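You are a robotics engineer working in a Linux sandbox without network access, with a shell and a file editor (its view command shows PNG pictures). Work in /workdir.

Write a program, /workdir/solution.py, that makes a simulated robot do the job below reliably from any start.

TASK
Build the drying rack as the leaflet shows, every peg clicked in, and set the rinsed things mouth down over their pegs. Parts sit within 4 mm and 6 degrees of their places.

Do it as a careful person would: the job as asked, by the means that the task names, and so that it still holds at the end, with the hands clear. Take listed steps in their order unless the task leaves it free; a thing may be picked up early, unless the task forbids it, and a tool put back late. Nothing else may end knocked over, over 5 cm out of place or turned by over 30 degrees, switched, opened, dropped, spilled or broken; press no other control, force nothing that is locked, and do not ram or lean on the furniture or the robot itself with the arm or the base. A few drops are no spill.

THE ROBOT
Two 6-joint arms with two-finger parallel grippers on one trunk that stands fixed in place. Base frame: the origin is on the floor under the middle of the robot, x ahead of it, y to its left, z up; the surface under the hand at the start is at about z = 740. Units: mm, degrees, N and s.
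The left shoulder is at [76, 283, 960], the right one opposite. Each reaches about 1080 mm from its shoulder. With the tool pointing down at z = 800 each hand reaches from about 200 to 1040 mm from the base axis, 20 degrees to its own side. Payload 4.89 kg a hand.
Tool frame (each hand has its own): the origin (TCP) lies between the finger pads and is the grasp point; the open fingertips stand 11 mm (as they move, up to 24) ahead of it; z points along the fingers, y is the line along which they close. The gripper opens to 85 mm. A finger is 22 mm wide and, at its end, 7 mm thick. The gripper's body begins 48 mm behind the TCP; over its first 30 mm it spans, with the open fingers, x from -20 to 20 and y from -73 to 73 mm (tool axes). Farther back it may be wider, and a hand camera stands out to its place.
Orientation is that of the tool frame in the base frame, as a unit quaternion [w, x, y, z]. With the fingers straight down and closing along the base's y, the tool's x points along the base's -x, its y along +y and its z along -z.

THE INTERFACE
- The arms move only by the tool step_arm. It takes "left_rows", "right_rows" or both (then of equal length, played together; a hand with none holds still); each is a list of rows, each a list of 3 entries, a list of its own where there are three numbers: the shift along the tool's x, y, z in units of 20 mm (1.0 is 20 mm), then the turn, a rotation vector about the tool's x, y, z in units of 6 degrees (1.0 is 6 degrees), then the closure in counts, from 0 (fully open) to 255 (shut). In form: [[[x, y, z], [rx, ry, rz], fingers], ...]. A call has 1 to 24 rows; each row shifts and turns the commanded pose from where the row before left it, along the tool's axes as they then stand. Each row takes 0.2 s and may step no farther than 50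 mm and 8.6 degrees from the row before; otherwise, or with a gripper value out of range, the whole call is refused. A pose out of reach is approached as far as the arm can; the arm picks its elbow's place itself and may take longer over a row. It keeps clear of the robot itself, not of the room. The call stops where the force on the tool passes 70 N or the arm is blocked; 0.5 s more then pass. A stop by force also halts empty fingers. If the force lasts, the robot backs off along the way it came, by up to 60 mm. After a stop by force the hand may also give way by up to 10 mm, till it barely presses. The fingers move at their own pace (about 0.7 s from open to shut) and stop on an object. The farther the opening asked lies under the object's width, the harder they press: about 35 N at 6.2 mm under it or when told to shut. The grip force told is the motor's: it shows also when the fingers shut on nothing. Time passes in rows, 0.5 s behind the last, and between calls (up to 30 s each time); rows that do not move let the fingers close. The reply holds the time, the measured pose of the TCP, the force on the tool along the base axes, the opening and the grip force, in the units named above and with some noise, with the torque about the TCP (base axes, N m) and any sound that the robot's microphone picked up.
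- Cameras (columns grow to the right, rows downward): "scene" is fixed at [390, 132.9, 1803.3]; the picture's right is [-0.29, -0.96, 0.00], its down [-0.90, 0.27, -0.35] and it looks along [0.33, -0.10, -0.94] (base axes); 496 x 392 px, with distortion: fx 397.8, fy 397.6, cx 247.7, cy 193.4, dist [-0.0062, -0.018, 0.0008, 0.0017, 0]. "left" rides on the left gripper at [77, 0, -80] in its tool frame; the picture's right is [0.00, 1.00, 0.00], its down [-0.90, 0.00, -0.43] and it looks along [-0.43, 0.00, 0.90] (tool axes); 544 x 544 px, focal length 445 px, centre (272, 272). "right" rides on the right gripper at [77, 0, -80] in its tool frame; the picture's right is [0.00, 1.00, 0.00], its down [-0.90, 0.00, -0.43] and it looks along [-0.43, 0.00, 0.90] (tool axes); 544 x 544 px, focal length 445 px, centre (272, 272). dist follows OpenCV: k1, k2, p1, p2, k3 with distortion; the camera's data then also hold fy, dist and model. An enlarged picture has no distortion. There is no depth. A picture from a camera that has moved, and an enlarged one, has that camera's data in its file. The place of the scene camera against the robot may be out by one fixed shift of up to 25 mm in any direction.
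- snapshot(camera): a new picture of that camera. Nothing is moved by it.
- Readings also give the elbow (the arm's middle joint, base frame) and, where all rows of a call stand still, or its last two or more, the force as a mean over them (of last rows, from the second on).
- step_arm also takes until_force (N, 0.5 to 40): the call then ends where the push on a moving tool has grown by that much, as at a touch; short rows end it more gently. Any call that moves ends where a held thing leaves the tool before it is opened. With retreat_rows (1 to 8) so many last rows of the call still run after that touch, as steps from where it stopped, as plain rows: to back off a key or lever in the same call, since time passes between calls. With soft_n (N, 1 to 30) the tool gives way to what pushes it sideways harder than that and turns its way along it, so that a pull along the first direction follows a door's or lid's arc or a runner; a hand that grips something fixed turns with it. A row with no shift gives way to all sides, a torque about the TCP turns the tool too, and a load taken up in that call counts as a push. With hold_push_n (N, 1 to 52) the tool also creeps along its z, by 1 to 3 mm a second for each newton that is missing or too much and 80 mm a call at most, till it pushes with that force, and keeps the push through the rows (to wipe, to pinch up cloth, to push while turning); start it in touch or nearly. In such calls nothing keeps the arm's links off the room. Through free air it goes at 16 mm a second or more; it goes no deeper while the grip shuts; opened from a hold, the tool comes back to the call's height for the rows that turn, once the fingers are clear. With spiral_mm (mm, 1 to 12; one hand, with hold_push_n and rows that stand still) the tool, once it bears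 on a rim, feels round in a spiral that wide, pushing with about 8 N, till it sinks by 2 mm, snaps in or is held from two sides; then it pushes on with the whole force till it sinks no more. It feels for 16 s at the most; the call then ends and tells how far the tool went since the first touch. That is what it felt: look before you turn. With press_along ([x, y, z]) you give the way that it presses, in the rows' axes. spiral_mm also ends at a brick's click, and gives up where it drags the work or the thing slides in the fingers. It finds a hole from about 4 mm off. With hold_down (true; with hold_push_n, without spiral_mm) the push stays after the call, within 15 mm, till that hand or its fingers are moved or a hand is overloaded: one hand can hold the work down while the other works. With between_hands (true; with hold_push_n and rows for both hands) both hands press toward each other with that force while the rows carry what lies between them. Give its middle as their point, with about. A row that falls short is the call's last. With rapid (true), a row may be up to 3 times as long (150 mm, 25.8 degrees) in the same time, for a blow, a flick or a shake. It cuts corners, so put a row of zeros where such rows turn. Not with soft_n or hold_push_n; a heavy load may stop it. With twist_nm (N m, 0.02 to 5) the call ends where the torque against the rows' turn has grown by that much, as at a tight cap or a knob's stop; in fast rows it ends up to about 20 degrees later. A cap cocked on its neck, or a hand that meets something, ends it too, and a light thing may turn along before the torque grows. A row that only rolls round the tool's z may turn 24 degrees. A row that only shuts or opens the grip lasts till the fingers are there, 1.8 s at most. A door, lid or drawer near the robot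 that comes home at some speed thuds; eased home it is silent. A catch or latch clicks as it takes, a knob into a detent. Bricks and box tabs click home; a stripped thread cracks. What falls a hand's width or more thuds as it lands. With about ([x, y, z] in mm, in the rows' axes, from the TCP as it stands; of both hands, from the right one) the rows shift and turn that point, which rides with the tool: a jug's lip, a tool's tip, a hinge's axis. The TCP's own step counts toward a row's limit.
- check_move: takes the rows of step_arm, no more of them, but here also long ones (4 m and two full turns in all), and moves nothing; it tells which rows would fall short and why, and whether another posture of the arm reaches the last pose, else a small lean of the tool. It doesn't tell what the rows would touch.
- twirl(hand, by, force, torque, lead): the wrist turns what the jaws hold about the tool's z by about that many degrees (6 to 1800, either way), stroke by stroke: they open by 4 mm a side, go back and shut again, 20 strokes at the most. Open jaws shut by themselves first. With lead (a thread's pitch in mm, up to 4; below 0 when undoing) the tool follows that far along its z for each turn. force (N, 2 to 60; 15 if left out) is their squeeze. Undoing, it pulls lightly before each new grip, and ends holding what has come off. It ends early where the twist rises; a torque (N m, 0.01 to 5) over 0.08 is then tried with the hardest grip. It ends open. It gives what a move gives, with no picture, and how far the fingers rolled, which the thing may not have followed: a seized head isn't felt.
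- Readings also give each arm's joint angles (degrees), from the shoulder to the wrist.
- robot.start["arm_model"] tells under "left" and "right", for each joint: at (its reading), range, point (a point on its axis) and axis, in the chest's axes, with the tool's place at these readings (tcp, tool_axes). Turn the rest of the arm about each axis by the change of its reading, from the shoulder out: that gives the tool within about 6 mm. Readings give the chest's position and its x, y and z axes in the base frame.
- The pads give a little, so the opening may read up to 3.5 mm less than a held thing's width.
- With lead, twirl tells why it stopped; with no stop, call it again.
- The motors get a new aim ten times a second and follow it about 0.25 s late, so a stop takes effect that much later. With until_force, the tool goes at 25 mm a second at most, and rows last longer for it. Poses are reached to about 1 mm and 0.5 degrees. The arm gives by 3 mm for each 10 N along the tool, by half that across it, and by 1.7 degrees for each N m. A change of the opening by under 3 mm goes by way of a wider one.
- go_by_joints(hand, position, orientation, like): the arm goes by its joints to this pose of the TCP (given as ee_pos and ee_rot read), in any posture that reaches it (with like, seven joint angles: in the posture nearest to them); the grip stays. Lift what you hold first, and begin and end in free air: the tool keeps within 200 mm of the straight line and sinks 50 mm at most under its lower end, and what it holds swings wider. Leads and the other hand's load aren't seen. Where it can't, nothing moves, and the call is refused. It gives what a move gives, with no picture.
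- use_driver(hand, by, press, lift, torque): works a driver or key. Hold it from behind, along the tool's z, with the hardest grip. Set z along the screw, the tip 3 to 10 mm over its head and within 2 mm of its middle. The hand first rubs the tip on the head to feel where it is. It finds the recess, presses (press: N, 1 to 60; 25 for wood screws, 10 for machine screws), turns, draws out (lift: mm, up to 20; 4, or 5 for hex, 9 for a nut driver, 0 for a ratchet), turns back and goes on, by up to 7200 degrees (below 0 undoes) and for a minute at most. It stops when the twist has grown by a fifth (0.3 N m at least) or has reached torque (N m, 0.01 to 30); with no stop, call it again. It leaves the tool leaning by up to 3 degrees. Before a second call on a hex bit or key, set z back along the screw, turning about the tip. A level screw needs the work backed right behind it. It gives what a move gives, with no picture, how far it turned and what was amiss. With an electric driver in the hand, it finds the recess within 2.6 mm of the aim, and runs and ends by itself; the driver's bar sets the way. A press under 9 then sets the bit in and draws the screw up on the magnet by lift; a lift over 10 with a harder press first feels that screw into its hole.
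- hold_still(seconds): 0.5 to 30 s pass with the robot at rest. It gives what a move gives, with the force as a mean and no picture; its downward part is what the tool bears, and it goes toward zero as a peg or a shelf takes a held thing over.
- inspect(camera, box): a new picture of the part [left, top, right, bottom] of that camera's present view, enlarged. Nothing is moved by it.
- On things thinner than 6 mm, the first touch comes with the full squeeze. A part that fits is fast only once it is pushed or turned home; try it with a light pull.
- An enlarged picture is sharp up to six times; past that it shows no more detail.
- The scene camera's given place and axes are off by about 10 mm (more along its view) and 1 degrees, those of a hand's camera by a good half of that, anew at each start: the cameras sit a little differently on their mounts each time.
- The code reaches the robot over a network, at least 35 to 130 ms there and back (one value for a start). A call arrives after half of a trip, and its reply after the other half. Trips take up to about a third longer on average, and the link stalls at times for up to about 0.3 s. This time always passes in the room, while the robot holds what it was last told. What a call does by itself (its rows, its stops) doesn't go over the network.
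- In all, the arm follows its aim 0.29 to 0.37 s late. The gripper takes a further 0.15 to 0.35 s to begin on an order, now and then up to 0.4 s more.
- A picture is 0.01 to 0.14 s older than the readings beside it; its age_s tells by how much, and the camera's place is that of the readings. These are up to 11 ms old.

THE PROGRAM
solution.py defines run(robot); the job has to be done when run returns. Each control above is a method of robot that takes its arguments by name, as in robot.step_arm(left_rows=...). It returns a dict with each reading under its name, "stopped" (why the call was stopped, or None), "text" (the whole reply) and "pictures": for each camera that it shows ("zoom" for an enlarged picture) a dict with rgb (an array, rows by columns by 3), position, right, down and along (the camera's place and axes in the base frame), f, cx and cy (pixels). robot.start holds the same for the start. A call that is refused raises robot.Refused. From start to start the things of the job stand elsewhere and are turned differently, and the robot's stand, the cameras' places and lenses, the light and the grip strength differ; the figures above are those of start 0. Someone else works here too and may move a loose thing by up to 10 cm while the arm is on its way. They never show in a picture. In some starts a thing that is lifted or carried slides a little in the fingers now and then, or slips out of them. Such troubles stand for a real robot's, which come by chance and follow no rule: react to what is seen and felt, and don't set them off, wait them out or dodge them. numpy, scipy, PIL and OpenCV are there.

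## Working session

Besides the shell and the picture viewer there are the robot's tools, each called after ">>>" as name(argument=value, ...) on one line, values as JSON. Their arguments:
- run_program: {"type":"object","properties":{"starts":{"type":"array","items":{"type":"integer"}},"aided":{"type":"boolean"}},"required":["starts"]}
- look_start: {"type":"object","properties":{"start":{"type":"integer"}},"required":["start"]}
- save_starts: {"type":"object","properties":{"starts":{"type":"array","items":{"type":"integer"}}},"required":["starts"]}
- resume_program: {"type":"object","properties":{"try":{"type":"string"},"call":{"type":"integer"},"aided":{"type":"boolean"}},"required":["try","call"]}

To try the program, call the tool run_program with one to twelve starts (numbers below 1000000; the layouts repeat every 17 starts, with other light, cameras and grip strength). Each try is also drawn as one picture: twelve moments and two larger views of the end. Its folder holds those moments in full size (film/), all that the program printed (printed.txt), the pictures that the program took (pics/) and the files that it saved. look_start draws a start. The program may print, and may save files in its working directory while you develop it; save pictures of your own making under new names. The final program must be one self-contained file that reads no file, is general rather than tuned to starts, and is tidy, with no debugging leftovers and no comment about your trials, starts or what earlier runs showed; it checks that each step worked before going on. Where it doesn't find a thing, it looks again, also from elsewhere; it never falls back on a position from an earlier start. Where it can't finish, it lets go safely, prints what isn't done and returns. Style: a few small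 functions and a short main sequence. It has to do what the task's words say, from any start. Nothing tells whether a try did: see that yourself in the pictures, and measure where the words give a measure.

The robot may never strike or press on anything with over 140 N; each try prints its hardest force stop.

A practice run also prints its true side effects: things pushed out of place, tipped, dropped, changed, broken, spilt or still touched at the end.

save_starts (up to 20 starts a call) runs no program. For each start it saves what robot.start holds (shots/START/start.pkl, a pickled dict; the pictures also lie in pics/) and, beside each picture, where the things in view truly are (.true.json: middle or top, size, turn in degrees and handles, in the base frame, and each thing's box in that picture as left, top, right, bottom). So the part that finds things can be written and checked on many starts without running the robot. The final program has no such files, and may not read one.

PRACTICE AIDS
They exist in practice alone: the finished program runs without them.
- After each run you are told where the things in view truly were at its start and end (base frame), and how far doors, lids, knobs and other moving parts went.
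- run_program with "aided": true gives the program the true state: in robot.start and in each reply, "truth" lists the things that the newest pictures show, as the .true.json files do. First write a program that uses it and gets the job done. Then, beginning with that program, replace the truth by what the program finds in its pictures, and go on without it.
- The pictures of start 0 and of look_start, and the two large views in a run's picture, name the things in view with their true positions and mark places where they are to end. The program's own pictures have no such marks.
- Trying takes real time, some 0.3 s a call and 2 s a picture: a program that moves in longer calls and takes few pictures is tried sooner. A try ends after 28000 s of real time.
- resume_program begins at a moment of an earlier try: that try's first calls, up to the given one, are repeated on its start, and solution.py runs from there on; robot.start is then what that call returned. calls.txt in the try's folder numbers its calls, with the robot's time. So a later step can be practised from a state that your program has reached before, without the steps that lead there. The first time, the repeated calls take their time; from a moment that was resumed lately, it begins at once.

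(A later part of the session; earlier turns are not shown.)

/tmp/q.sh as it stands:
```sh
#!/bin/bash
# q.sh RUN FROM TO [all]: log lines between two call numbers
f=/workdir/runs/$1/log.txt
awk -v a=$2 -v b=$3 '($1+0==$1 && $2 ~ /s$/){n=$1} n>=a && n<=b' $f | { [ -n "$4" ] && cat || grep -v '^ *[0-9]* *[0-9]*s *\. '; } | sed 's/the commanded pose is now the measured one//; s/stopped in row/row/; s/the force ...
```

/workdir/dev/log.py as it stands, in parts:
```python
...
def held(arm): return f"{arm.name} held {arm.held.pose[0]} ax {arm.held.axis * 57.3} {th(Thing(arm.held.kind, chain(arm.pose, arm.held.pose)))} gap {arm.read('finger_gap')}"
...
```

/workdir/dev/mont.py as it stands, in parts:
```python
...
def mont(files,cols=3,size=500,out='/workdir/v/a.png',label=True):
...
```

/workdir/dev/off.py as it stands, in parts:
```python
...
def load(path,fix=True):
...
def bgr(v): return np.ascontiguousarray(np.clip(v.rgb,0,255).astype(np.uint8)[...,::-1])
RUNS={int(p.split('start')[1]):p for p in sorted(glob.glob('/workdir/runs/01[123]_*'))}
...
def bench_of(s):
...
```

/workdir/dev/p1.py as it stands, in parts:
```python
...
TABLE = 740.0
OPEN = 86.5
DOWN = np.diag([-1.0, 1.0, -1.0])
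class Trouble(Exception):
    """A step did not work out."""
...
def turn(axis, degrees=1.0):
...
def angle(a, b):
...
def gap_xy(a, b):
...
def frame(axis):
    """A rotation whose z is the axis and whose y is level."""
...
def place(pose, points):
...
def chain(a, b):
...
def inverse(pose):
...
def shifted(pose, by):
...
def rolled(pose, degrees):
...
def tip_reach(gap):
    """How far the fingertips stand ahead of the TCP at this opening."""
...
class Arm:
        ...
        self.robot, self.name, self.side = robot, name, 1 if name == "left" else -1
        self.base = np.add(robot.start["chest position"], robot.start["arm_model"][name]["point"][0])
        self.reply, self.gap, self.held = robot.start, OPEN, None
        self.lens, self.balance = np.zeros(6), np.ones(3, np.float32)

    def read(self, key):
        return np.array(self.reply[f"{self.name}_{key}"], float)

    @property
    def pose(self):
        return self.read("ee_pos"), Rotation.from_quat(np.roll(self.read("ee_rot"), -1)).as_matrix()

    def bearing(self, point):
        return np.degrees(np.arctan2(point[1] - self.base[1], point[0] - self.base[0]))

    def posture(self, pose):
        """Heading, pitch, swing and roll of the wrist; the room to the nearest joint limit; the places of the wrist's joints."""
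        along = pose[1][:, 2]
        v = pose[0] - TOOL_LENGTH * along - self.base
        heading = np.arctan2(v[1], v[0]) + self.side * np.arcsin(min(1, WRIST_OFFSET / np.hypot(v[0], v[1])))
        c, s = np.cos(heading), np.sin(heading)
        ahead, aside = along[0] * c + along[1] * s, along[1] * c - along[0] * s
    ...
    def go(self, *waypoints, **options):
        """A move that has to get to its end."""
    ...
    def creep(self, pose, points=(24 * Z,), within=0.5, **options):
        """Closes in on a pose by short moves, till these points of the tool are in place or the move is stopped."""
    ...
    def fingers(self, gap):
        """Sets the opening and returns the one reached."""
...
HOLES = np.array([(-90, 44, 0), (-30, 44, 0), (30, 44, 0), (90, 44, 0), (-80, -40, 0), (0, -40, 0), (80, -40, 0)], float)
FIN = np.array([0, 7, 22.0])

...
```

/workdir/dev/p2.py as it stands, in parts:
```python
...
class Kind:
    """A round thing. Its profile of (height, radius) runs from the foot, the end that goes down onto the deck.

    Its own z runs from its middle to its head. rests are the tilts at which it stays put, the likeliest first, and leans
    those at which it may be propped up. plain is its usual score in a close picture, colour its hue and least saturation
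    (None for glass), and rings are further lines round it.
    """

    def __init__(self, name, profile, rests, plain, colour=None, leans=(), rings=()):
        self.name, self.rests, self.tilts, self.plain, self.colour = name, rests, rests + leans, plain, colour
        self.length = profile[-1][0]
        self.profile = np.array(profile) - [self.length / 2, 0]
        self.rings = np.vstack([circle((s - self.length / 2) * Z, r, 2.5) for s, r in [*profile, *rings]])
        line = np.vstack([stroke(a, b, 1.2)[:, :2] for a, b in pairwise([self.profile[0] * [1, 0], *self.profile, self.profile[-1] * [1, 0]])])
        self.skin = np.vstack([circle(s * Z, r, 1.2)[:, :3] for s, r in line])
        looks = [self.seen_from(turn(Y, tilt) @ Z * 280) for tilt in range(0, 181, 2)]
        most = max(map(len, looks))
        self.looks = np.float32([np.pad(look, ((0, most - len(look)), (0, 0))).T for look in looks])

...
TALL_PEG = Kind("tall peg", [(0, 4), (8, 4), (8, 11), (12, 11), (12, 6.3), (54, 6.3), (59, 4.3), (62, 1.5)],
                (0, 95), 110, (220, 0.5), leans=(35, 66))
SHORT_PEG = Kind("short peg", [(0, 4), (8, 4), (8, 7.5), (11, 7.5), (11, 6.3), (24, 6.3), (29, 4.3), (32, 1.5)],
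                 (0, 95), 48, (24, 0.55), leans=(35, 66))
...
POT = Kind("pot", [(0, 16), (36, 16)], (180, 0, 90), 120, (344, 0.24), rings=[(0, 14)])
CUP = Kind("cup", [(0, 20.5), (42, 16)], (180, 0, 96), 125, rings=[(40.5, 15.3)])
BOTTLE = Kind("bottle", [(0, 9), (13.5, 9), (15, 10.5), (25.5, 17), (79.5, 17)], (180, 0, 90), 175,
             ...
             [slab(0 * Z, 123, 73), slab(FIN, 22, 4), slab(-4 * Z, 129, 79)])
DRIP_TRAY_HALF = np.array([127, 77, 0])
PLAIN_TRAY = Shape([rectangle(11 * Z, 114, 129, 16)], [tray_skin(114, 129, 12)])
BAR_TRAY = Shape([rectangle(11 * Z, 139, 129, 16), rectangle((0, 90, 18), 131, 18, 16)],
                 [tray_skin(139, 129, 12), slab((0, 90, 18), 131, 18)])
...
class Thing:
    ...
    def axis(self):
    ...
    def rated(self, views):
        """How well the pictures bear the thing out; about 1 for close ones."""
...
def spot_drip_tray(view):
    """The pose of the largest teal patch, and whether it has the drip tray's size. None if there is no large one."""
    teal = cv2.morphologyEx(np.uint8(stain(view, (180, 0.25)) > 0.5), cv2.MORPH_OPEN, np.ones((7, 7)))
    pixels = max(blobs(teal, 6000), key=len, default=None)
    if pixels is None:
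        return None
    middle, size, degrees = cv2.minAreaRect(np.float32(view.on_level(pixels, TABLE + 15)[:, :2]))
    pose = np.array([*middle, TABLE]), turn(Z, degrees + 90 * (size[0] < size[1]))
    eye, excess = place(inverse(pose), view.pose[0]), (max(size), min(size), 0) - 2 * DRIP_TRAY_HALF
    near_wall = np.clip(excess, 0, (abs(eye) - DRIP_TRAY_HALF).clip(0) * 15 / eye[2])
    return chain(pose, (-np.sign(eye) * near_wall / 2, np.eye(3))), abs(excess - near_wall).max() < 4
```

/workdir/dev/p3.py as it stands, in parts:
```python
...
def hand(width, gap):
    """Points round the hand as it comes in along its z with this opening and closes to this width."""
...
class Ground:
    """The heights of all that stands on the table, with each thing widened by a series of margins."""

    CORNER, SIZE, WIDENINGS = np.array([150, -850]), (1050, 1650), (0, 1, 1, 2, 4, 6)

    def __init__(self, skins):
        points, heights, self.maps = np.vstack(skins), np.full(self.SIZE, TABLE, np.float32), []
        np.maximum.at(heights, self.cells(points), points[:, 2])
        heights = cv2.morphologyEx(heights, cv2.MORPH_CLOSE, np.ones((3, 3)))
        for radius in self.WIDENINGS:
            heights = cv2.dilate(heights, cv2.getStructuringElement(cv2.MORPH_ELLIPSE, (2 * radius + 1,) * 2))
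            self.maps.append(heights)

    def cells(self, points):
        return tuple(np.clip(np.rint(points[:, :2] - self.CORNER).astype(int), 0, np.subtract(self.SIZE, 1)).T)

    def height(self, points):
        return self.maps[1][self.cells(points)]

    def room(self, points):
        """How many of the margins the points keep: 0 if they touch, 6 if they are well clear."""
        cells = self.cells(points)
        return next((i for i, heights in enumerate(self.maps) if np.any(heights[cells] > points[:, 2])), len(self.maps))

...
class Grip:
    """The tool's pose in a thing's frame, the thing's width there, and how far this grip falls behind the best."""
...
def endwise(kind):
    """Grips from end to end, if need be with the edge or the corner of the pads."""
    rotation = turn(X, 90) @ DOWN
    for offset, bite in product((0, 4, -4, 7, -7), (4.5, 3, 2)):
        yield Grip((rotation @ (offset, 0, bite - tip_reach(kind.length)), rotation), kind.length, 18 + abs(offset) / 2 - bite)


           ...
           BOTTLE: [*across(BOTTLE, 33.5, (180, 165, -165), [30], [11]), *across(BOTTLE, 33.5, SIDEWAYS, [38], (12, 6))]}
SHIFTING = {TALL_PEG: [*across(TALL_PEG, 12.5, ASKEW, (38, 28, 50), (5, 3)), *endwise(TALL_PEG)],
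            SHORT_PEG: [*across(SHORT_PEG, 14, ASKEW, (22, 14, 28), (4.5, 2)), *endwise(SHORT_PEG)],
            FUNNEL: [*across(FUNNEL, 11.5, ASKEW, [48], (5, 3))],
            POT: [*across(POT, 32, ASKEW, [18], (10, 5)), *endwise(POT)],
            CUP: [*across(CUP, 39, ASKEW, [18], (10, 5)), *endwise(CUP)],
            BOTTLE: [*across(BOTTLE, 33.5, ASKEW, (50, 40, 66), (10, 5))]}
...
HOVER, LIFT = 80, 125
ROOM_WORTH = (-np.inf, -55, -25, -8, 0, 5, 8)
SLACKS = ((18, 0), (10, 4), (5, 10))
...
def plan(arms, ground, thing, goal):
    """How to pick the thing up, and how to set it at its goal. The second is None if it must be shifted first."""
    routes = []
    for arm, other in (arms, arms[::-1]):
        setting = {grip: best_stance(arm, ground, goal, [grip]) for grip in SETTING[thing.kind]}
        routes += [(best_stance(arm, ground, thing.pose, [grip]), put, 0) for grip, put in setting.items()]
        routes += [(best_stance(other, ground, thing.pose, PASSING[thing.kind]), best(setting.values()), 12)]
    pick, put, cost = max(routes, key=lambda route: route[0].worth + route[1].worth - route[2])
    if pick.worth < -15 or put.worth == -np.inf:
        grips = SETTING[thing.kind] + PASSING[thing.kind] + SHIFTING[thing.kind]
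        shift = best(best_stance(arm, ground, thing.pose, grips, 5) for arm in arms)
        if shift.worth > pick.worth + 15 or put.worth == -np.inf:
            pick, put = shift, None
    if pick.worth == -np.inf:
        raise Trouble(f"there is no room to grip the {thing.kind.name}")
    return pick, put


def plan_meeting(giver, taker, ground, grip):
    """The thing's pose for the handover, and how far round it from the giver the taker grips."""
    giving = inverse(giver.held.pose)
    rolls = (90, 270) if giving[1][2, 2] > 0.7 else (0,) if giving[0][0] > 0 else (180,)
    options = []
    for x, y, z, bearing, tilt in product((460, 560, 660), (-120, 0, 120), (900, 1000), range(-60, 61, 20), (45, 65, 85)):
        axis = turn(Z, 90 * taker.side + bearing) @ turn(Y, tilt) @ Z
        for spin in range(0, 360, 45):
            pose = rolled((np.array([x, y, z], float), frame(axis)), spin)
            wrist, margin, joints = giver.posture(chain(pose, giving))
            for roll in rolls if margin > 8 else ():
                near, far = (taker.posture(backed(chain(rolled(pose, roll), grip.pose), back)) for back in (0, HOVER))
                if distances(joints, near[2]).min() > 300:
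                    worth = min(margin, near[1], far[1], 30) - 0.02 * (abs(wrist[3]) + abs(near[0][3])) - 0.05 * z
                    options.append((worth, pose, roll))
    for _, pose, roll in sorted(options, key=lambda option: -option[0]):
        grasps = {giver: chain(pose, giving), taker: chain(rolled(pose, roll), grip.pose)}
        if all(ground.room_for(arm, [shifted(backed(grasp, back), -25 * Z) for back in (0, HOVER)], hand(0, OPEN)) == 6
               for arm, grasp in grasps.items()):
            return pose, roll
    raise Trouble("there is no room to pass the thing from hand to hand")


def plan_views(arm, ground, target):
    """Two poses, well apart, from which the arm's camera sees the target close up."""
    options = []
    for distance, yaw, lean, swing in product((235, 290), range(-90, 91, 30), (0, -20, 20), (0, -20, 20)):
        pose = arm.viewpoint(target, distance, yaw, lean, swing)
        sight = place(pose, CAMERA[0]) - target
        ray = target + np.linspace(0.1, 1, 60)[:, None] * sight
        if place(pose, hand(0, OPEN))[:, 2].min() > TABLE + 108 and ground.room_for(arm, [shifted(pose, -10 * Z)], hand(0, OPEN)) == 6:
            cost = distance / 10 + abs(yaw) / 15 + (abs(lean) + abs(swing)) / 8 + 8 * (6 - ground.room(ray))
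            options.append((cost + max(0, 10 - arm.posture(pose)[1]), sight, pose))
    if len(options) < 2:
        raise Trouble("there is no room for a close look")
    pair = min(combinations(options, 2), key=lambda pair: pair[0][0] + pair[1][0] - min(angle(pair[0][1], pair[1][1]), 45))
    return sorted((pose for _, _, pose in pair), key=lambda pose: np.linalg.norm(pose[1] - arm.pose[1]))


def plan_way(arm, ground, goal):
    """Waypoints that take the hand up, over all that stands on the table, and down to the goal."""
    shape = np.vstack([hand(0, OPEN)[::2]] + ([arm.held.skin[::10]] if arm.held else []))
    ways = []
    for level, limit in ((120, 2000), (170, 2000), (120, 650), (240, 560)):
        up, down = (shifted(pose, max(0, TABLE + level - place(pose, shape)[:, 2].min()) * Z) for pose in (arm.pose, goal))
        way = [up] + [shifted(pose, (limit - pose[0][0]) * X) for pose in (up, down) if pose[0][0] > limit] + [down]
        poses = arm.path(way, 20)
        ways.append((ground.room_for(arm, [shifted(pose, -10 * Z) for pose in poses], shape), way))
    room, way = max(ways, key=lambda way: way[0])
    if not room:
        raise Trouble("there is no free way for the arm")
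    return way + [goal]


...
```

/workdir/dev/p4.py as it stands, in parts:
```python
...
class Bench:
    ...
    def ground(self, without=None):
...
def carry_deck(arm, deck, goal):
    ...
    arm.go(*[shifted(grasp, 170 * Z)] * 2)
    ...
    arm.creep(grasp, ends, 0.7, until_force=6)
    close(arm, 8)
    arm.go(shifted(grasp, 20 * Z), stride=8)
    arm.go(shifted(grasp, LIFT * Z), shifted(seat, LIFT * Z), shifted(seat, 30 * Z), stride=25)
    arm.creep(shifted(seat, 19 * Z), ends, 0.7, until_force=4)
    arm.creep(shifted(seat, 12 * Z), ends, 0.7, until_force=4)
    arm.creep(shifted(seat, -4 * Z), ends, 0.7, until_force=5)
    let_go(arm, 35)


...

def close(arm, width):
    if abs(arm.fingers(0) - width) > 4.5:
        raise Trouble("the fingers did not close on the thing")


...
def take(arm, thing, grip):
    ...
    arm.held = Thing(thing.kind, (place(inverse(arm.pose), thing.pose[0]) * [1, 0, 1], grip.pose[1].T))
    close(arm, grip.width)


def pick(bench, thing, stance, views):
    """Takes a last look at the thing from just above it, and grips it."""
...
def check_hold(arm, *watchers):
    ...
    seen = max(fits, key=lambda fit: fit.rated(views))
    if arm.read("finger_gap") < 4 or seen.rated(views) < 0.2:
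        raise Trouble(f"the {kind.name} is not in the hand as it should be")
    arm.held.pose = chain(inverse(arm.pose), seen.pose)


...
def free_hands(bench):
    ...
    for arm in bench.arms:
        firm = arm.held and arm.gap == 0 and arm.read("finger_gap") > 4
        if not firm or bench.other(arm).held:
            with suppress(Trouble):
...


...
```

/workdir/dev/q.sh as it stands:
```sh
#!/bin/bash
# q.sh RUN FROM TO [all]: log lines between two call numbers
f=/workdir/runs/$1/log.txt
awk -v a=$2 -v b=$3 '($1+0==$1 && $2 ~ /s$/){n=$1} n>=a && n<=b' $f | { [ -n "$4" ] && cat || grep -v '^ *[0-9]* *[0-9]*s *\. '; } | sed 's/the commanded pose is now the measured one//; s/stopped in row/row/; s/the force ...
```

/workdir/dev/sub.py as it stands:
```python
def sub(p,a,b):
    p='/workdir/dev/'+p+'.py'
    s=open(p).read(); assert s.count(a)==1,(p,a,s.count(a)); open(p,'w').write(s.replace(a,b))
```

>>> run_program(starts=[7,3,34], aided=true)

```text
start 7: the program ran to its end; ended at 77 s after 52 calls; force stops 0; side effects: none; picture: runs/019_start7/film.png
truly, at the start (base frame, mm): drip tray middle [665.0, -138.0, 748.0], turned -90.0 degrees; peg deck middle [585.0, 226.0, 765.0], turned -27.0 degrees; rinsed bottle middle [663.0, -568.0, 780.0], turned 61.0 degrees; rinsed bottle middle [492.0, -167.0, 780.0], turned -123.0 degrees; rinsed bottle middle [875.0, -439.0, 780.0], turned -66.0 degrees; measuring cup middle [406.0, -327.0, 761.0], turned -28.0 degrees; yellow funnel middle [516.0, -313.0, 768.0], turned 23.0 degrees; lens pot middle [601.0, -425.0, 762.0], turned -167.0 degrees; tall peg middle [751.0, 351.0, 771.0], turned -12.0 degrees; tall peg middle [895.0, 178.0, 771.0], turned -137.0 degrees; tall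 peg middle [820.0, 176.0, 771.0], turned 91.0 degrees; tall peg middle [539.0, -3.0, 771.0], turned -127.0 degrees; short peg middle [867.0, 310.0, 756.0], turned -26.0 degrees; short peg middle [769.0, -83.0, 756.0], turned 29.0 degrees; short peg middle [877.0, 124.0, 756.0], turned 112.0 degrees; job tray middle [685.0, -413.0, 746.0], turned 0.0 degrees
truly, at the end (base frame, mm): drip tray middle [665.0, -138.0, 748.0], turned -90.0 degrees; peg deck middle [585.0, 226.0, 765.0], turned -27.0 degrees; rinsed bottle middle [663.0, -568.0, 780.0], turned 61.0 degrees; rinsed bottle middle [492.0, -167.0, 780.0], turned -123.0 degrees; rinsed bottle middle [847.0, -578.0, 780.0], turned -19.0 degrees; rinsed bottle middle [875.0, -439.0, 780.0], turned -66.0 degrees; measuring cup middle [406.0, -326.0, 761.0], turned -28.0 degrees; yellow funnel middle [516.0, -313.0, 768.0], turned 23.0 degrees; lens pot middle [601.0, -425.0, 762.0], turned -167.0 degrees; tall peg middle [751.0, 351.0, 771.0], turned -12.0 degrees; tall peg middle [895.0, 178.0, 771.0], turned -137.0 degrees; tall peg middle [820.0, 176.0, 771.0], turned 91.0 degrees; tall peg middle [539.0, -3.0, 771.0], turned -127.0 degrees; short peg middle [867.0, 310.0, 756.0], turned -26.0 degrees; short peg middle [769.0, -83.0, 756.0], turned 29.0 degrees; short peg middle [877.0, 124.0, 756.0], turned 112.0 degrees
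measuring cup | -2: 43.2 0N | 1: 40.4 0N | 2: 39.8 3N | 3: 39.8 3N | 4: 39.6 5N | 5: 39.1 8N | 6: 39.1 10N | 8: 38.6 18N | 11: 38.1 21N | 50: 36.5 29N
lens pot | -2: 33.5 0N | 1: 31.7 1N | 2: 31.7 6N | 3: 31.7 6N | 4: 31.7 10N | 5: 31.7 13N | 6: 31.7 17N | 8: 31.7 20N | 11: 31.7 34N | 50: 31.7 33N
yellow funnel | -2: 13.0 0N | 1: 12.5 5N | 2: 12.5 6N | 3: 12.5 9N | 4: 12.0 13N | 5: 12.0 17N | 6: 12.0 20N | 8: 12.0 34N | 11: 12.0 34N | 50: 12.0 35N

start 3: the program ran to its end; ended at 72 s after 52 calls; force stops 0; side effects: none; picture: runs/019_start3/film.png
truly, at the start (base frame, mm): drip tray middle [615.0, -88.0, 748.0], turned -90.0 degrees; peg deck middle [581.0, 288.0, 765.0], turned 88.0 degrees; rinsed bottle middle [488.0, -215.0, 780.0], turned -21.0 degrees; rinsed bottle middle [861.0, -392.0, 780.0], turned 74.0 degrees; rinsed bottle middle [737.0, -530.0, 780.0], turned -27.0 degrees; rinsed bottle middle [354.0, -288.0, 780.0], turned -116.0 degrees; measuring cup middle [650.0, -273.0, 765.0], turned -14.0 degrees; yellow funnel middle [427.0, -325.0, 768.0], turned 153.0 degrees; lens pot middle [647.0, -525.0, 758.0], turned -157.0 degrees; tall peg middle [553.0, 93.0, 783.0], turned -8.0 degrees; tall peg middle [836.0, 224.0, 771.0], turned 85.0 degrees; tall peg middle [767.0, 401.0, 771.0], turned 179.0 degrees; tall peg middle [516.0, 133.0, 775.0], turned 36.0 degrees; short peg middle [739.0, 158.0, 762.0], turned 31.0 degrees; short peg middle [771.0, 326.0, 760.0], turned -40.0 degrees; short peg middle [728.0, 229.0, 774.0], turned 37.0 degrees
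truly, at the end (base frame, mm): drip tray middle [615.0, -88.0, 748.0], turned -90.0 degrees; peg deck middle [581.0, 288.0, 765.0], turned 88.0 degrees; rinsed bottle middle [488.0, -215.0, 780.0], turned -21.0 degrees; rinsed bottle middle [861.0, -392.0, 780.0], turned 74.0 degrees; rinsed bottle middle [737.0, -530.0, 780.0], turned -27.0 degrees; rinsed bottle middle [354.0, -288.0, 780.0], turned -116.0 degrees; measuring cup middle [650.0, -273.0, 765.0], turned -13.0 degrees; yellow funnel middle [427.0, -325.0, 768.0], turned 153.0 degrees; lens pot middle [647.0, -524.0, 758.0], turned -157.0 degrees; tall peg middle [553.0, 93.0, 783.0], turned -8.0 degrees; tall peg middle [836.0, 224.0, 771.0], turned 85.0 degrees; tall peg middle [767.0, 401.0, 771.0], turned 179.0 degrees; tall peg middle [516.0, 133.0, 775.0], turned 36.0 degrees; short peg middle [739.0, 158.0, 762.0], turned 31.0 degrees; short peg middle [771.0, 326.0, 760.0], turned -40.0 degrees; short peg middle [728.0, 229.0, 774.0], turned 37.0 degrees
measuring cup | -2: 43.0 0N | 1: 40.5 0N | 2: 41.8 0N | 3: 39.3 2N | 4: 38.8 6N | 5: 38.8 7N | 6: 38.5 9N | 8: 38.1 15N | 11: 37.7 22N | 50: 36.0 30N
lens pot | -2: 33.5 0N | 1: 45.7 0N | 2: 31.7 6N | 3: 31.7 6N | 4: 31.7 13N | 5: 31.7 13N | 6: 31.7 17N | 8: 31.7 22N | 11: 31.7 35N | 50: 31.7 35N
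yellow funnel | -2: 13.7 0N | 1: 12.1 3N | 2: 12.1 14N | 3: 12.1 14N | 4: 12.1 14N | 5: 12.1 17N | 6: 12.1 21N | 8: 12.1 36N | 11: 12.1 36N | 50: 12.1 36N

start 34: the program ran to its end; ended at 68 s after 48 calls; force stops 0; side effects: none; picture: runs/019_start34/film.png
truly, at the start (base frame, mm): drip tray middle [665.0, -38.0, 748.0], turned -90.0 degrees; peg deck middle [615.0, 349.0, 765.0], turned -58.0 degrees; rinsed bottle middle [445.0, -407.0, 780.0], turned -134.0 degrees; rinsed bottle middle [878.0, -382.0, 780.0], turned -49.0 degrees; rinsed bottle middle [483.0, -270.0, 780.0], turned 140.0 degrees; rinsed bottle middle [798.0, -321.0, 784.0], turned 43.0 degrees; measuring cup middle [495.0, 12.0, 761.0], turned -170.0 degrees; yellow funnel middle [696.0, -399.0, 772.0], turned 33.0 degrees; lens pot middle [694.0, -283.0, 762.0], turned -43.0 degrees; tall peg middle [841.0, 439.0, 771.0], turned 168.0 degrees; tall peg middle [684.0, 143.0, 775.0], turned -65.0 degrees; tall peg middle [646.0, 116.0, 771.0], turned -172.0 degrees; tall peg middle [773.0, -146.0, 771.0], turned 44.0 degrees; short peg middle [850.0, 300.0, 756.0], turned -59.0 degrees; short peg middle [890.0, 357.0, 756.0], turned 41.0 degrees; short peg middle [817.0, 381.0, 768.0], turned 80.0 degrees
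truly, at the end (base frame, mm): drip tray middle [665.0, -38.0, 748.0], turned -90.0 degrees; peg deck middle [615.0, 349.0, 765.0], turned -58.0 degrees; rinsed bottle middle [445.0, -407.0, 780.0], turned -134.0 degrees; rinsed bottle middle [878.0, -382.0, 780.0], turned -49.0 degrees; rinsed bottle middle [483.0, -270.0, 780.0], turned 140.0 degrees; rinsed bottle middle [798.0, -321.0, 784.0], turned 43.0 degrees; measuring cup middle [495.0, 12.0, 761.0], turned -170.0 degrees; yellow funnel middle [696.0, -399.0, 772.0], turned 33.0 degrees; lens pot middle [694.0, -282.0, 762.0], turned -43.0 degrees; tall peg middle [841.0, 439.0, 771.0], turned 168.0 degrees; tall peg middle [684.0, 143.0, 775.0], turned -65.0 degrees; tall peg middle [646.0, 116.0, 771.0], turned -172.0 degrees; tall peg middle [773.0, -146.0, 771.0], turned 44.0 degrees; short peg middle [850.0, 300.0, 756.0], turned -59.0 degrees; short peg middle [890.0, 357.0, 756.0], turned 41.0 degrees; short peg middle [817.0, 381.0, 768.0], turned 80.0 degrees
measuring cup | -2: 43.2 0N | 1: 40.2 0N | 2: 42.0 0N | 3: 37.9 27N | 4: 38.5 6N | 5: 38.5 7N | 6: 37.9 10N | 8: 37.2 20N | 11: 36.7 25N | 50: 35.1 34N
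lens pot | -2: 33.6 0N | 1: 32.4 4N | 2: 32.4 8N | 3: 32.4 12N | 4: 32.4 19N | 5: 32.4 19N | 6: 32.4 24N | 8: 32.4 40N | 11: 32.4 40N | 50: 32.4 40N
yellow funnel | -2: 13.7 0N | 1: 11.8 4N | 2: 11.8 16N | 3: 11.8 15N | 4: 11.8 19N | 5: 11.8 20N | 6: 11.8 28N | 8: 11.8 28N | 11: 11.8 28N | 50: 11.8 27N
```

```bash
cd /workdir && python3 - <<'EOF'
exec(open('dev/sub.py').read())
sub('p1','FIN = np.array([0, 7, 22.0])','FIN = np.array([0, 6, 22.0])')
sub('p2','''    pose = np.array([*middle, TABLE]), turn(Z, degrees + 90 * (size[0] < size[1]))
    eye, excess = place(inverse(pose), view.pose[0]), (max(size), min(size), 0) - 2 * DRIP_TRAY_HALF
    near_wall = np.clip(excess, 0, (abs(eye) - DRIP_TRAY_HALF).clip(0) * 15 / eye[2])
    return chain(pose, (-np.sign(eye) * near_wall / 2, np.eye(3))), abs(excess - near_wall).max() < 4''',
'''    pose = np.array([*middle, TABLE]), turn(Z, degrees + 90 * (size[0] < size[1]))
    return pose, np.allclose(sorted(size), (157, 257), atol=4.5)''')
sub('p2','''DRIP_TRAY_HALF = np.array([127, 77, 0])
''','')
sub('p2','''    (None for glass), and rings are further lines round it.
    """

    def __init__(self, name, profile, rests, plain, colour=None, leans=(), rings=()):
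        self.name, self.rests, self.tilts, self.plain, self.colour = name, rests, rests + leans, plain, colour
        self.length = profile[-1][0]''','''    (None for clear things), and rings are further lines round it. The fingers are told to close to `squeeze` under its width.
    """

    def __init__(self, name, profile, rests, plain, colour=None, leans=(), rings=(), squeeze=11):
        self.name, self.rests, self.tilts, self.plain, self.colour = name, rests, rests + leans, plain, colour
        self.length, self.squeeze = profile[-1][0], squeeze''')
sub('p2','125, rings=[(40.5, 15.3)])','125, rings=[(40.5, 15.3)], squeeze=6.5)')
sub('p4','''def close(arm, width):
    if abs(arm.fingers(0) - width) > 4.5:
        raise Trouble("the fingers did not close on the thing")
''','''def close(arm, width, squeeze):
    if abs(arm.fingers(max(0, width - squeeze)) - width) > 4.5 or not arm.grips:
        raise Trouble("the fingers did not close on the thing")
''')
sub('p1','''    def bearing(self''','''    @property
    def grips(self):
        """Whether something keeps the fingers from closing as far as they were told to."""
        return self.read("finger_gap") > self.gap + 2 and self.read("finger_force") > 3

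    def bearing(self''')
sub('p4','close(arm, 8)','close(arm, 8, 8)')
sub('p4','close(arm, grip.width)','close(arm, grip.width, thing.kind.squeeze)')
sub('p4','''    if arm.read("finger_gap") < 4 or seen.rated(views) < 0.2:
        raise Trouble(f"the {kind.name} is not in the hand as it should be")
    arm.held.pose = chain(inverse(arm.pose), seen.pose)''','''    if not arm.grips:
        raise Trouble(f"the {kind.name} has slipped out of the hand")
    if seen.rated(views) > 0.25:
        arm.held.pose = chain(inverse(arm.pose), seen.pose)''')
sub('p4','''        firm = arm.held and arm.gap == 0 and arm.read("finger_gap") > 4
''','''        firm = arm.held and arm.grips
''')
sub('p4','arm.go(shifted(grasp, LIFT * Z), shifted(seat, LIFT * Z), shifted(seat, 30 * Z), stride=25)','arm.go(shifted(grasp, 100 * Z), shifted(seat, 100 * Z), shifted(seat, 30 * Z), stride=30)')
sub('p4','''    arm.creep(shifted(seat, 19 * Z), ends, 0.7, until_force=4)
    arm.creep(shifted(seat, 12 * Z), ends, 0.7, until_force=4)
    arm.creep(shifted(seat, -4 * Z), ends, 0.7, until_force=5)''','''    for height in (15, 8, -4):
        if arm.creep(shifted(seat, height * Z), ends, 0.7, until_force=5):
            break''')
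EOF
(python3 /tmp/e.py 17 18 19 20 21 22 23 25 > /tmp/e1.txt & python3 /tmp/e.py 26 27 28 29 30 31 32 33 > /tmp/e2.txt; wait); cat /tmp/e1.txt /tmp/e2.txt
```

```text
17: tL18L18 tL18L18 tR18R18 tL18L16 sL18L18 sL18L18 sL18L17 bR12L18 bR15L17 bR18L17 bR18L14 cR18L15 fR18R18 pR18L14  8s
18: tL18L18 tL18L17 tL10SHIFT(w12.5 t20) tL-7R18 sL18L18 sL9L17 sL1L9 bR18L18 bR12L17 bL16R17 bR18L15 cR18L15 fR18R18 pR18L13  9s
19: tL18L18 tL16L17 tL10L9 tL-8SHIFT(w62 t5) sR18R18 sL18L17 sL-1L2 bR18L18 bR18L16 bR18L9 bR18L6 cR18L15 fR10R18 pL17R15  8s
20: tL18L18 tL18L17 tL18L17 tL18L16 sL18L18 sL7L9 sL10SHIFT(w14 t3) bL15R18 bR17L17 bR18L16 bR18L15 cR17L15 fL15L17 pR18L13  9s
21: tL18L17 tL18L17 tL17L17 tL18L17 sL18L16 sR18R18 sL18L16 bR17L17 bR18L17 bR18L17 bR18L17 cR15L13 fR8R10 pR18L13  8s
22: tL18L18 tL18L18 tL18L18 tL18L17 sL18L18 sL18L18 sL8SHIFT(w14 t3) bR17L18 bR18L17 bR18L17 bR17L17 cL15R14 fL18L18 pL16R15  10s
23: tL18L18 tL18L18 tL18L17 tL13R18 sL18L18 sL18L18 sL18L17 bR18L18 bR18L17 bR18L17 bR18L16 cR18L15 fR13R18 pL15R15  8s
25: tL18L18 tL18L17 tL18L17 tL9R18 sL10L18 sL14L17 sL18L16 bL16R18 bR18L17 bR18L16 bR18L15 cR18L15 fR15R18 pR18L13  8s
26: tL18L18 tL18L18 tL18L17 tL14R18 sR15R18 sL18L18 sL-27SHIFT(w32 t4) bL15R17 bR18L17 bR18L17 bR17L14 cR18L15 fR17R18 pL18R15  9s
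27: tL18L18 tL18L17 tL18L17 tL18L16 sL18L18 sL17L17 [there is no room to grip the short peg [766. 320. 751.]] bR17L18 bR18L17 bR18L16 bR18L15 cR18L15 fL16L17 pL17R15  9s
28: tR18R17 tL8L10 tL13R18 tL8R18 sL18L18 sL18L18 sL10L17 bR15L18 bR18L17 bR18L14 bR10L9 cR18L15 fR18R18 pR18L14  7s
29: tR17R18 tL18L12 tL7L8 tL10L1 sR18R18 sL18L16 sL17L8 bR11L17 bR18L10 bR18L8 bR2L-4 cR14L14 fR16R18 pR11L4  7s
30: tL18L18 tL18L18 tL18L18 tL14R18 sL18L18 sL18L18 sL13SHIFT(w14 t4) bL17R17 bL15R17 bR18L17 bL4SHIFT(w33.5 t24) cR18L15 fR14R18 pR18L14  10s
31: tR18R18 tL18L17 tL15L17 tL-77SHIFT(w62 t8) sL5L8 sL-18SHIFT(w14 t22) sL17SHIFT(w14 t3) bR13L17 bR18L17 bR18L17 bR-1L17 cR18L13 fR18R18 pL16R14  10s
32: tL18L18 tL18L18 tL18L17 tL18L16 sL18L18 sL17L18 [there is no room to grip the short peg [663. 104. 747.]] bR18L18 bR18L17 bR18L17 bR18L14 cR18L15 fR18R18 pL18R15  10s
33: tL18L18 tR18R18 tL18L17 tL18L16 sL18L18 sL7L9 sL17R18 bL15R18 bR18L17 bR18L16 bR17L15 cR18L15 fR18R18 pL16R15  8s
```

```bash
cd /workdir && cat > /tmp/a.py <<'EOF'
exec(open('/workdir/dev/off.py').read())
ims=[];im2=[]
for s,p in ((27,(766,320)),(32,(663,104)),(31,None),(26,None)):
    b=bench_of(s)
    if p is None: p=[t for t in b.loose if t.kind is (TALL_PEG if s==31 else SHORT_PEG) and abs(t.axis[2])<.5][0].pose[0]
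    t=min(b.loose,key=lambda t:gap_xy(t.pose[0],p)); print(s,t.kind.name,t.pose[0],t.axis)
    g=b.ground(); c=g.cells(t.pose[0][None]); m=g.maps[0][c[0][0]-60:c[0][0]+60,c[1][0]-60:c[1][0]+60]
    im=cv2.applyColorMap(np.uint8(np.clip((m-740)*10,0,255)),cv2.COLORMAP_TURBO)[::-1,::-1]; ims.append(cv2.resize(im,None,fx=4,fy=4,interpolation=cv2.INTER_NEAREST))
    st,V=load(RUNS[s]); vs=[v for v in V if isinstance(v.tag,tuple) and gap_xy(v.tag[1]['centre'],t.pose[0])<8]
    im2.append((255*(bgr(vs[0])/255.)**.6).astype(np.uint8))
mont(ims+im2,4,480)
EOF
python3 /tmp/a.py
```

```text
27 short peg [766. 320. 751.] [-0.32 -0.94 -0.11]
32 short peg [663. 104. 747.] [-0.98 -0.18 -0.06]
31 tall peg [851. 119. 749.] [ 0.98 -0.16 -0.1 ]
26 short peg [783. 370. 751.] [-0.23 -0.97 -0.07]
```

View /workdir/v/a.png

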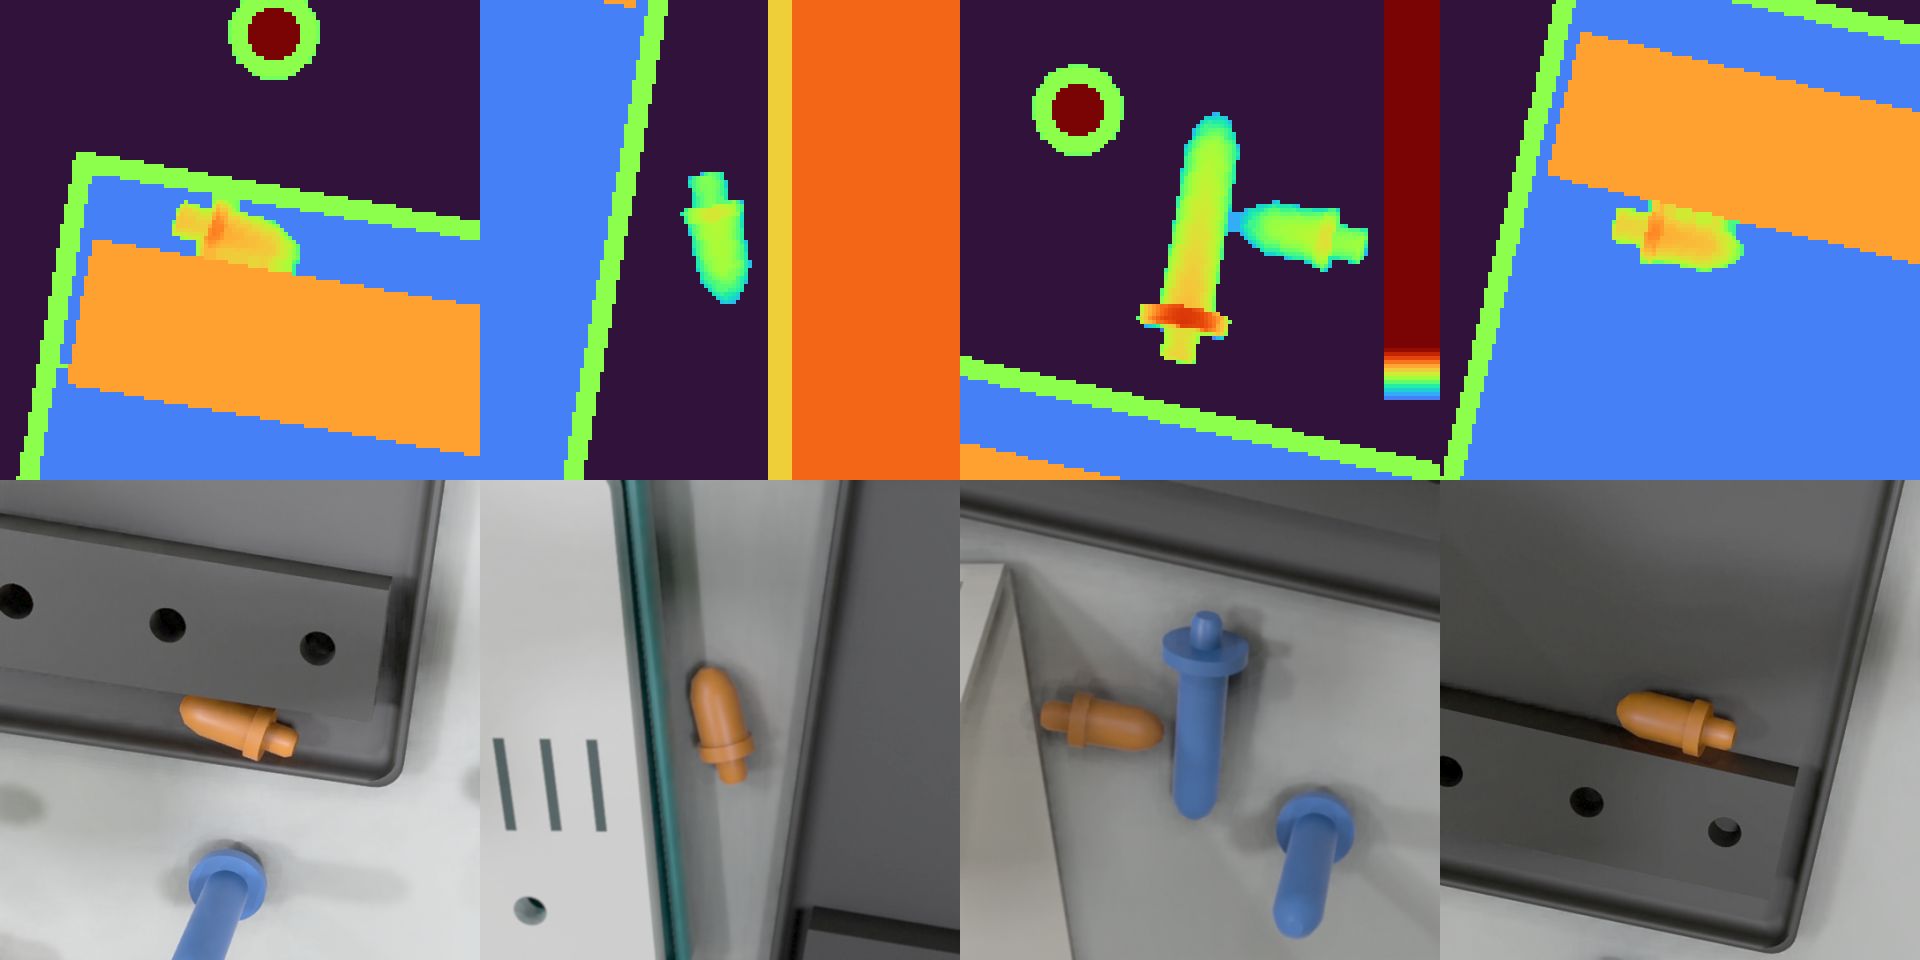

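```bash
cd /workdir && python3 - <<'EOF'
exec(open('dev/sub.py').read())
sub('p3','''    CORNER, SIZE, WIDENINGS = np.array([150, -850]), (1050, 1650), (0, 1, 1, 2, 4, 6)

    def __init__(self, skins):
        points, heights, self.maps = np.vstack(skins), np.full(self.SIZE, TABLE, np.float32), []
        np.maximum.at(heights, self.cells(points), points[:, 2])
        heights = cv2.morphologyEx(heights, cv2.MORPH_CLOSE, np.ones((3, 3)))
''','''    CORNER, SIZE, WIDENINGS, CLEAR = np.array([150, -850]), (1050, 1650), (0, 1, 1, 2, 4, 6), 7

    def __init__(self, skins):
        points, heights = np.vstack(skins), np.full(self.SIZE, TABLE, np.float32)
        np.maximum.at(heights, self.cells(points), points[:, 2])
        heights = cv2.morphologyEx(heights, cv2.MORPH_CLOSE, np.ones((3, 3)))
        self.maps = [cv2.erode(heights, cv2.getStructuringElement(cv2.MORPH_CROSS, (3, 3))) - 0.8]
''')
sub('p3','return self.maps[1][self.cells(points)]','return self.maps[2][self.cells(points)]')
sub('p3','0 if they touch, 6 if they are well clear.','0 if they hit something, 1 if they may brush it, up to CLEAR.')
sub('p3','ROOM_WORTH = (-np.inf, -55,','ROOM_WORTH = (-np.inf, -75, -55,')
sub('p3','hand(0, OPEN)) == 6\n','hand(0, OPEN)) == Ground.CLEAR\n')
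sub('p3','hand(0, OPEN)) == 6:','hand(0, OPEN)) == Ground.CLEAR:')
sub('p3','8 * (6 - ground.room(ray))','8 * (Ground.CLEAR - ground.room(ray))')
sub('p3','''    if not room:
        raise Trouble("there is no free way''','''    if room < 2:
        raise Trouble("there is no free way''')
sub('p3','''    rotation = turn(X, 90) @ DOWN
    for offset, bite in product((0, 4, -4, 7, -7), (4.5, 3, 2)):
        yield Grip((rotation @ (offset, 0, bite - tip_reach(kind.length)), rotation), kind.length, 18 + abs(offset) / 2 - bite)''',
'''    for offset, bite, dip, skew in product((0, 4, -4, 7, -7, 9, -9), (4.5, 3, 1.5), (0, 5, -5), (0, 8, -8)):
        rotation = turn(X, 90) @ DOWN @ turn((dip, 0, skew))
        head = np.array([offset, kind.length / 2, tip_reach(kind.length) - bite])
        foot = head - kind.length * rotation[2]
        inside = min(11 - abs(offset), bite, 12.5 - abs(foot[0]), tip_reach(kind.length) + 1.5 - foot[2])
        if inside > 1:
            yield Grip((kind.length / 2 * Z - rotation @ head, rotation), kind.length, 34 - 5 * inside + (abs(dip) + abs(skew)) / 4)''')
sub('p3','ASKEW, (38, 28, 50), (5, 3))','ASKEW, (38, 28, 47, 55), (5, 3))')
sub('p3','''    if pick.worth < -15 or put.worth == -np.inf:''','''    if pick.worth < -15 or put.worth == -np.inf:''')
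EOF
python3 -c "
exec(open('/workdir/dev/off.py').read())
g=list(endwise(SHORT_PEG)); print(len(g), place(inverse(g[0].pose),[[0,0,16],[0,0,-16]]))"
(python3 /tmp/e.py 26 27 19 > /tmp/e1.txt & python3 /tmp/e.py 31 32 18 > /tmp/e2.txt; wait); cat /tmp/e1.txt /tmp/e2.txt
```

```text
152 [[  0.    16.    18.86]
 [  0.   -16.    18.86]]
26: tL18L18 tL18L18 tL18L17 tL14R18 sR15R18 sL18L18 sL-24SHIFT(w32 t1) bL15R17 bR18L17 bR18L17 bR17L14 cR18L15 fR17R18 pL18R15  10s
27: tL18L18 tL18L17 tL18L17 tL18L16 sL18L18 sL17L17 [there is no room to grip the short peg [766. 320. 751.]] bR17L18 bR18L17 bR18L16 bR18L15 cR18L15 fL16L17 pL17R15  11s
19: tL18L18 tL16L17 tL10L9 tL-3SHIFT(w62 t0) sR18R18 sL18L17 sL-1L2 bR18L18 bR18L16 bR18L9 bR18L6 cR18L15 fR10R18 pL17R15  9s
31: tR18R18 tL18L17 tL15L17 tL-78SHIFT(w62 t5) sL5L8 sL-18SHIFT(w14 t22) sL17SHIFT(w14 t3) bR13L17 bR18L17 bR18L17 bR-1L17 cR18L13 fR18R18 pL16R14  16s
32: tL18L18 tL18L18 tL18L17 tL18L16 sL18L18 sL17L18 sL-25SHIFT(w32 t3) bR18L18 bR18L17 bR18L17 bR18L14 cR18L15 fR18R18 pL18R15  13s
18: tL18L18 tL18L17 tL10SHIFT(w12.5 t20) tL-7R18 sL18L18 sL9L17 sL1L9 bR18L18 bR12L17 bL16R17 bR18L15 cR18L15 fR18R18 pR18L13  10s
```

```bash
cd /workdir && cat > /tmp/a.py <<'EOF'
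exec(open('/workdir/dev/off.py').read())
for s,k in ((27,SHORT_PEG),(31,TALL_PEG)):
    b=bench_of(s); t=[t for t in b.loose if t.kind is k and abs(t.axis[2])<.5][0]
    b.loose=[o for o in b.loose if o.kind is not k and not(k is SHORT_PEG and o.kind is TALL_PEG) or o is t]
    g=b.ground(t); arm=b.arms[0]; res=[]
    print(place(inverse(b.fixtures[BAR_TRAY]),place(t.pose,[[0,0,-k.length/2],[0,0,k.length/2]])), [(o.kind.name,o.pose[0]) for o in b.loose if gap_xy(o.pose[0],t.pose[0])<120])
    for gi,gr in enumerate(SHIFTING[k]):
        for roll in range(0,360,5):
            p=chain(rolled((t.pose[0],frame(t.axis)),roll),gr.pose)
            if angle(p[1][:,2],-Z)>55: continue
            H=hand(gr.width,gr.width+5); P=place(p,H); d=g.maps[1][g.cells(P)]-P[:,2]; d0=g.maps[0][g.cells(P)]-P[:,2]
            res.append((d0.max(),d.max(),gi,gr.width,round(gr.cost,1),angle(p[1][:,2],-Z).round(),H[d0.argmax()],P[d0.argmax()],arm.posture(p)[1].round()))
    res.sort(key=lambda r:r[0])
    for r in res[:6]: print(r)
    for r in [r for r in res if r[3]<20][:5]: print('across',r)
EOF
python3 /tmp/a.py | sed 's/np.float64//g; s/array//g'
```

```text
[[-111.41  117.29   12.76]
 [ -79.96  112.57    9.24]] [('short peg', ([766., 320., 751.]))]
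((0.8576476780118583), (4.299527954783343), 209, 32, 28.5, (21.0), ([-11.  ,  26.  ,  12.84]), ([754.01, 295.61, 756.34]), (7.0))
((0.8868487820205928), (3.548835953644925), 211, 32, 29.8, (20.0), ([  2.75, -26.  ,  24.16]), ([781.73, 343.32, 750.31]), (9.0))
((0.9808209040397742), (4.089546876253962), 209, 32, 28.5, (16.0), ([ 5.5 , 26.  , 24.16]), ([773.39, 292.28, 750.22]), (6.0))
((1.0193201972996349), (3.0586390608759757), 203, 32, 26.0, (21.0), ([ 5.5 , 26.  , 24.16]), ([773.67, 292.19, 750.18]), (7.0))
((1.203935005329754), (4.55195571631964), 209, 32, 28.5, (26.0), ([-11.  ,  26.  ,  12.84]), ([753.35, 295.88, 756.  ]), (7.0))
((1.5242154557402046), (3.2670951240203294), 211, 32, 29.8, (15.0), ([  2.75, -26.  ,  24.16]), ([781.42, 343.5 , 749.68]), (8.0))
across ((7.778428583611458), (8.830089338050243), 27, 14, 8.8, (17.0), ([-11.  ,   9.5 ,  24.98]), ([759.79, 334.89, 749.42]), (53.0))
across ((7.778428583611458), (8.830089338050243), 33, 14, 8.8, (17.0), ([11.  , -9.5 , 24.98]), ([759.79, 334.89, 749.42]), (53.0))
across ((8.076406888369434), (9.050437610715107), 3, 14, 5.0, (16.0), ([11.  ,  7.  , 24.98]), ([756.09, 313.99, 749.12]), (56.0))
across ((8.076406888369434), (9.050437610715107), 9, 14, 5.0, (16.0), ([-11.  ,  -7.  ,  24.98]), ([756.09, 313.99, 749.12]), (56.0))
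across ((8.686842428537716), (9.486830221506466), 27, 14, 8.8, (13.0), ([-11.  ,   9.5 ,  24.98]), ([760.1 , 334.89, 748.51]), (58.0))
[[ 12.08 140.53  12.05]
 [  8.63 202.13   5.95]] [('tall peg', ([851., 119., 749.])), ('short peg', ([824., 234., 760.])), ('short peg', ([852.,  93., 747.]))]
((-4.3434677325334405), (56.624141474201565), 95, 62, 27.8, (1.0), ([-11.  ,  41.  ,  18.97]), ([889.46, 101.43, 743.54]), (36.0))
((-4.3434677325334405), (7.543890602491729), 120, 62, 27.8, (1.0), ([-11.  ,  41.  ,  18.97]), ([890.11, 105.37, 743.54]), (37.0))
((-4.3434677325334405), (7.543890602491729), 144, 62, 27.8, (1.0), ([-11.  ,  41.  ,  18.97]), ([890.61, 108.33, 743.54]), (37.0))
((-4.3434677325334405), (7.543890602491729), 168, 62, 27.8, (1.0), ([-11.  ,  41.  ,  18.97]), ([890.94, 110.31, 743.54]), (37.0))
((-4.266588751215977), (45.92080347849594), 96, 62, 29.8, (1.0), ([11.  , 41.  , 18.97]), ([894.24, 121.4 , 743.47]), (37.0))
((-4.019315215101983), (-3.219327422133233), 156, 62, 27.8, (10.0), ([11.  , 41.  , 18.97]), ([891.52, 113.98, 743.22]), (38.0))
across ((-0.3466731872940727), (0.9556949767684273), 35, 12.5, 8.8, (17.0), ([ 5.5 , 16.25, 25.04]), ([851.75, 102.37, 750.7 ]), (-7.0))
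across ((-0.3466731872940727), (0.9556949767684273), 43, 12.5, 8.8, (17.0), ([ -5.5 , -16.25,  25.04]), ([851.75, 102.37, 750.7 ]), (53.0))
across ((0.5797130629697449), (1.379700855938495), 67, 12.5, 12.5, (26.0), ([-11.  , -16.25,  25.04]), ([841.84, 135.21, 738.62]), (-3.0))
across ((0.5797130629697449), (1.379700855938495), 75, 12.5, 12.5, (26.0), ([11.  , 16.25, 25.04]), ([841.84, 135.21, 738.62]), (63.0))
across ((0.5839169701267792), (1.3839047630955292), 35, 12.5, 8.8, (22.0), ([-11.  , -16.25,  25.04]), ([839.61, 134.12, 738.62]), (-7.0))
```

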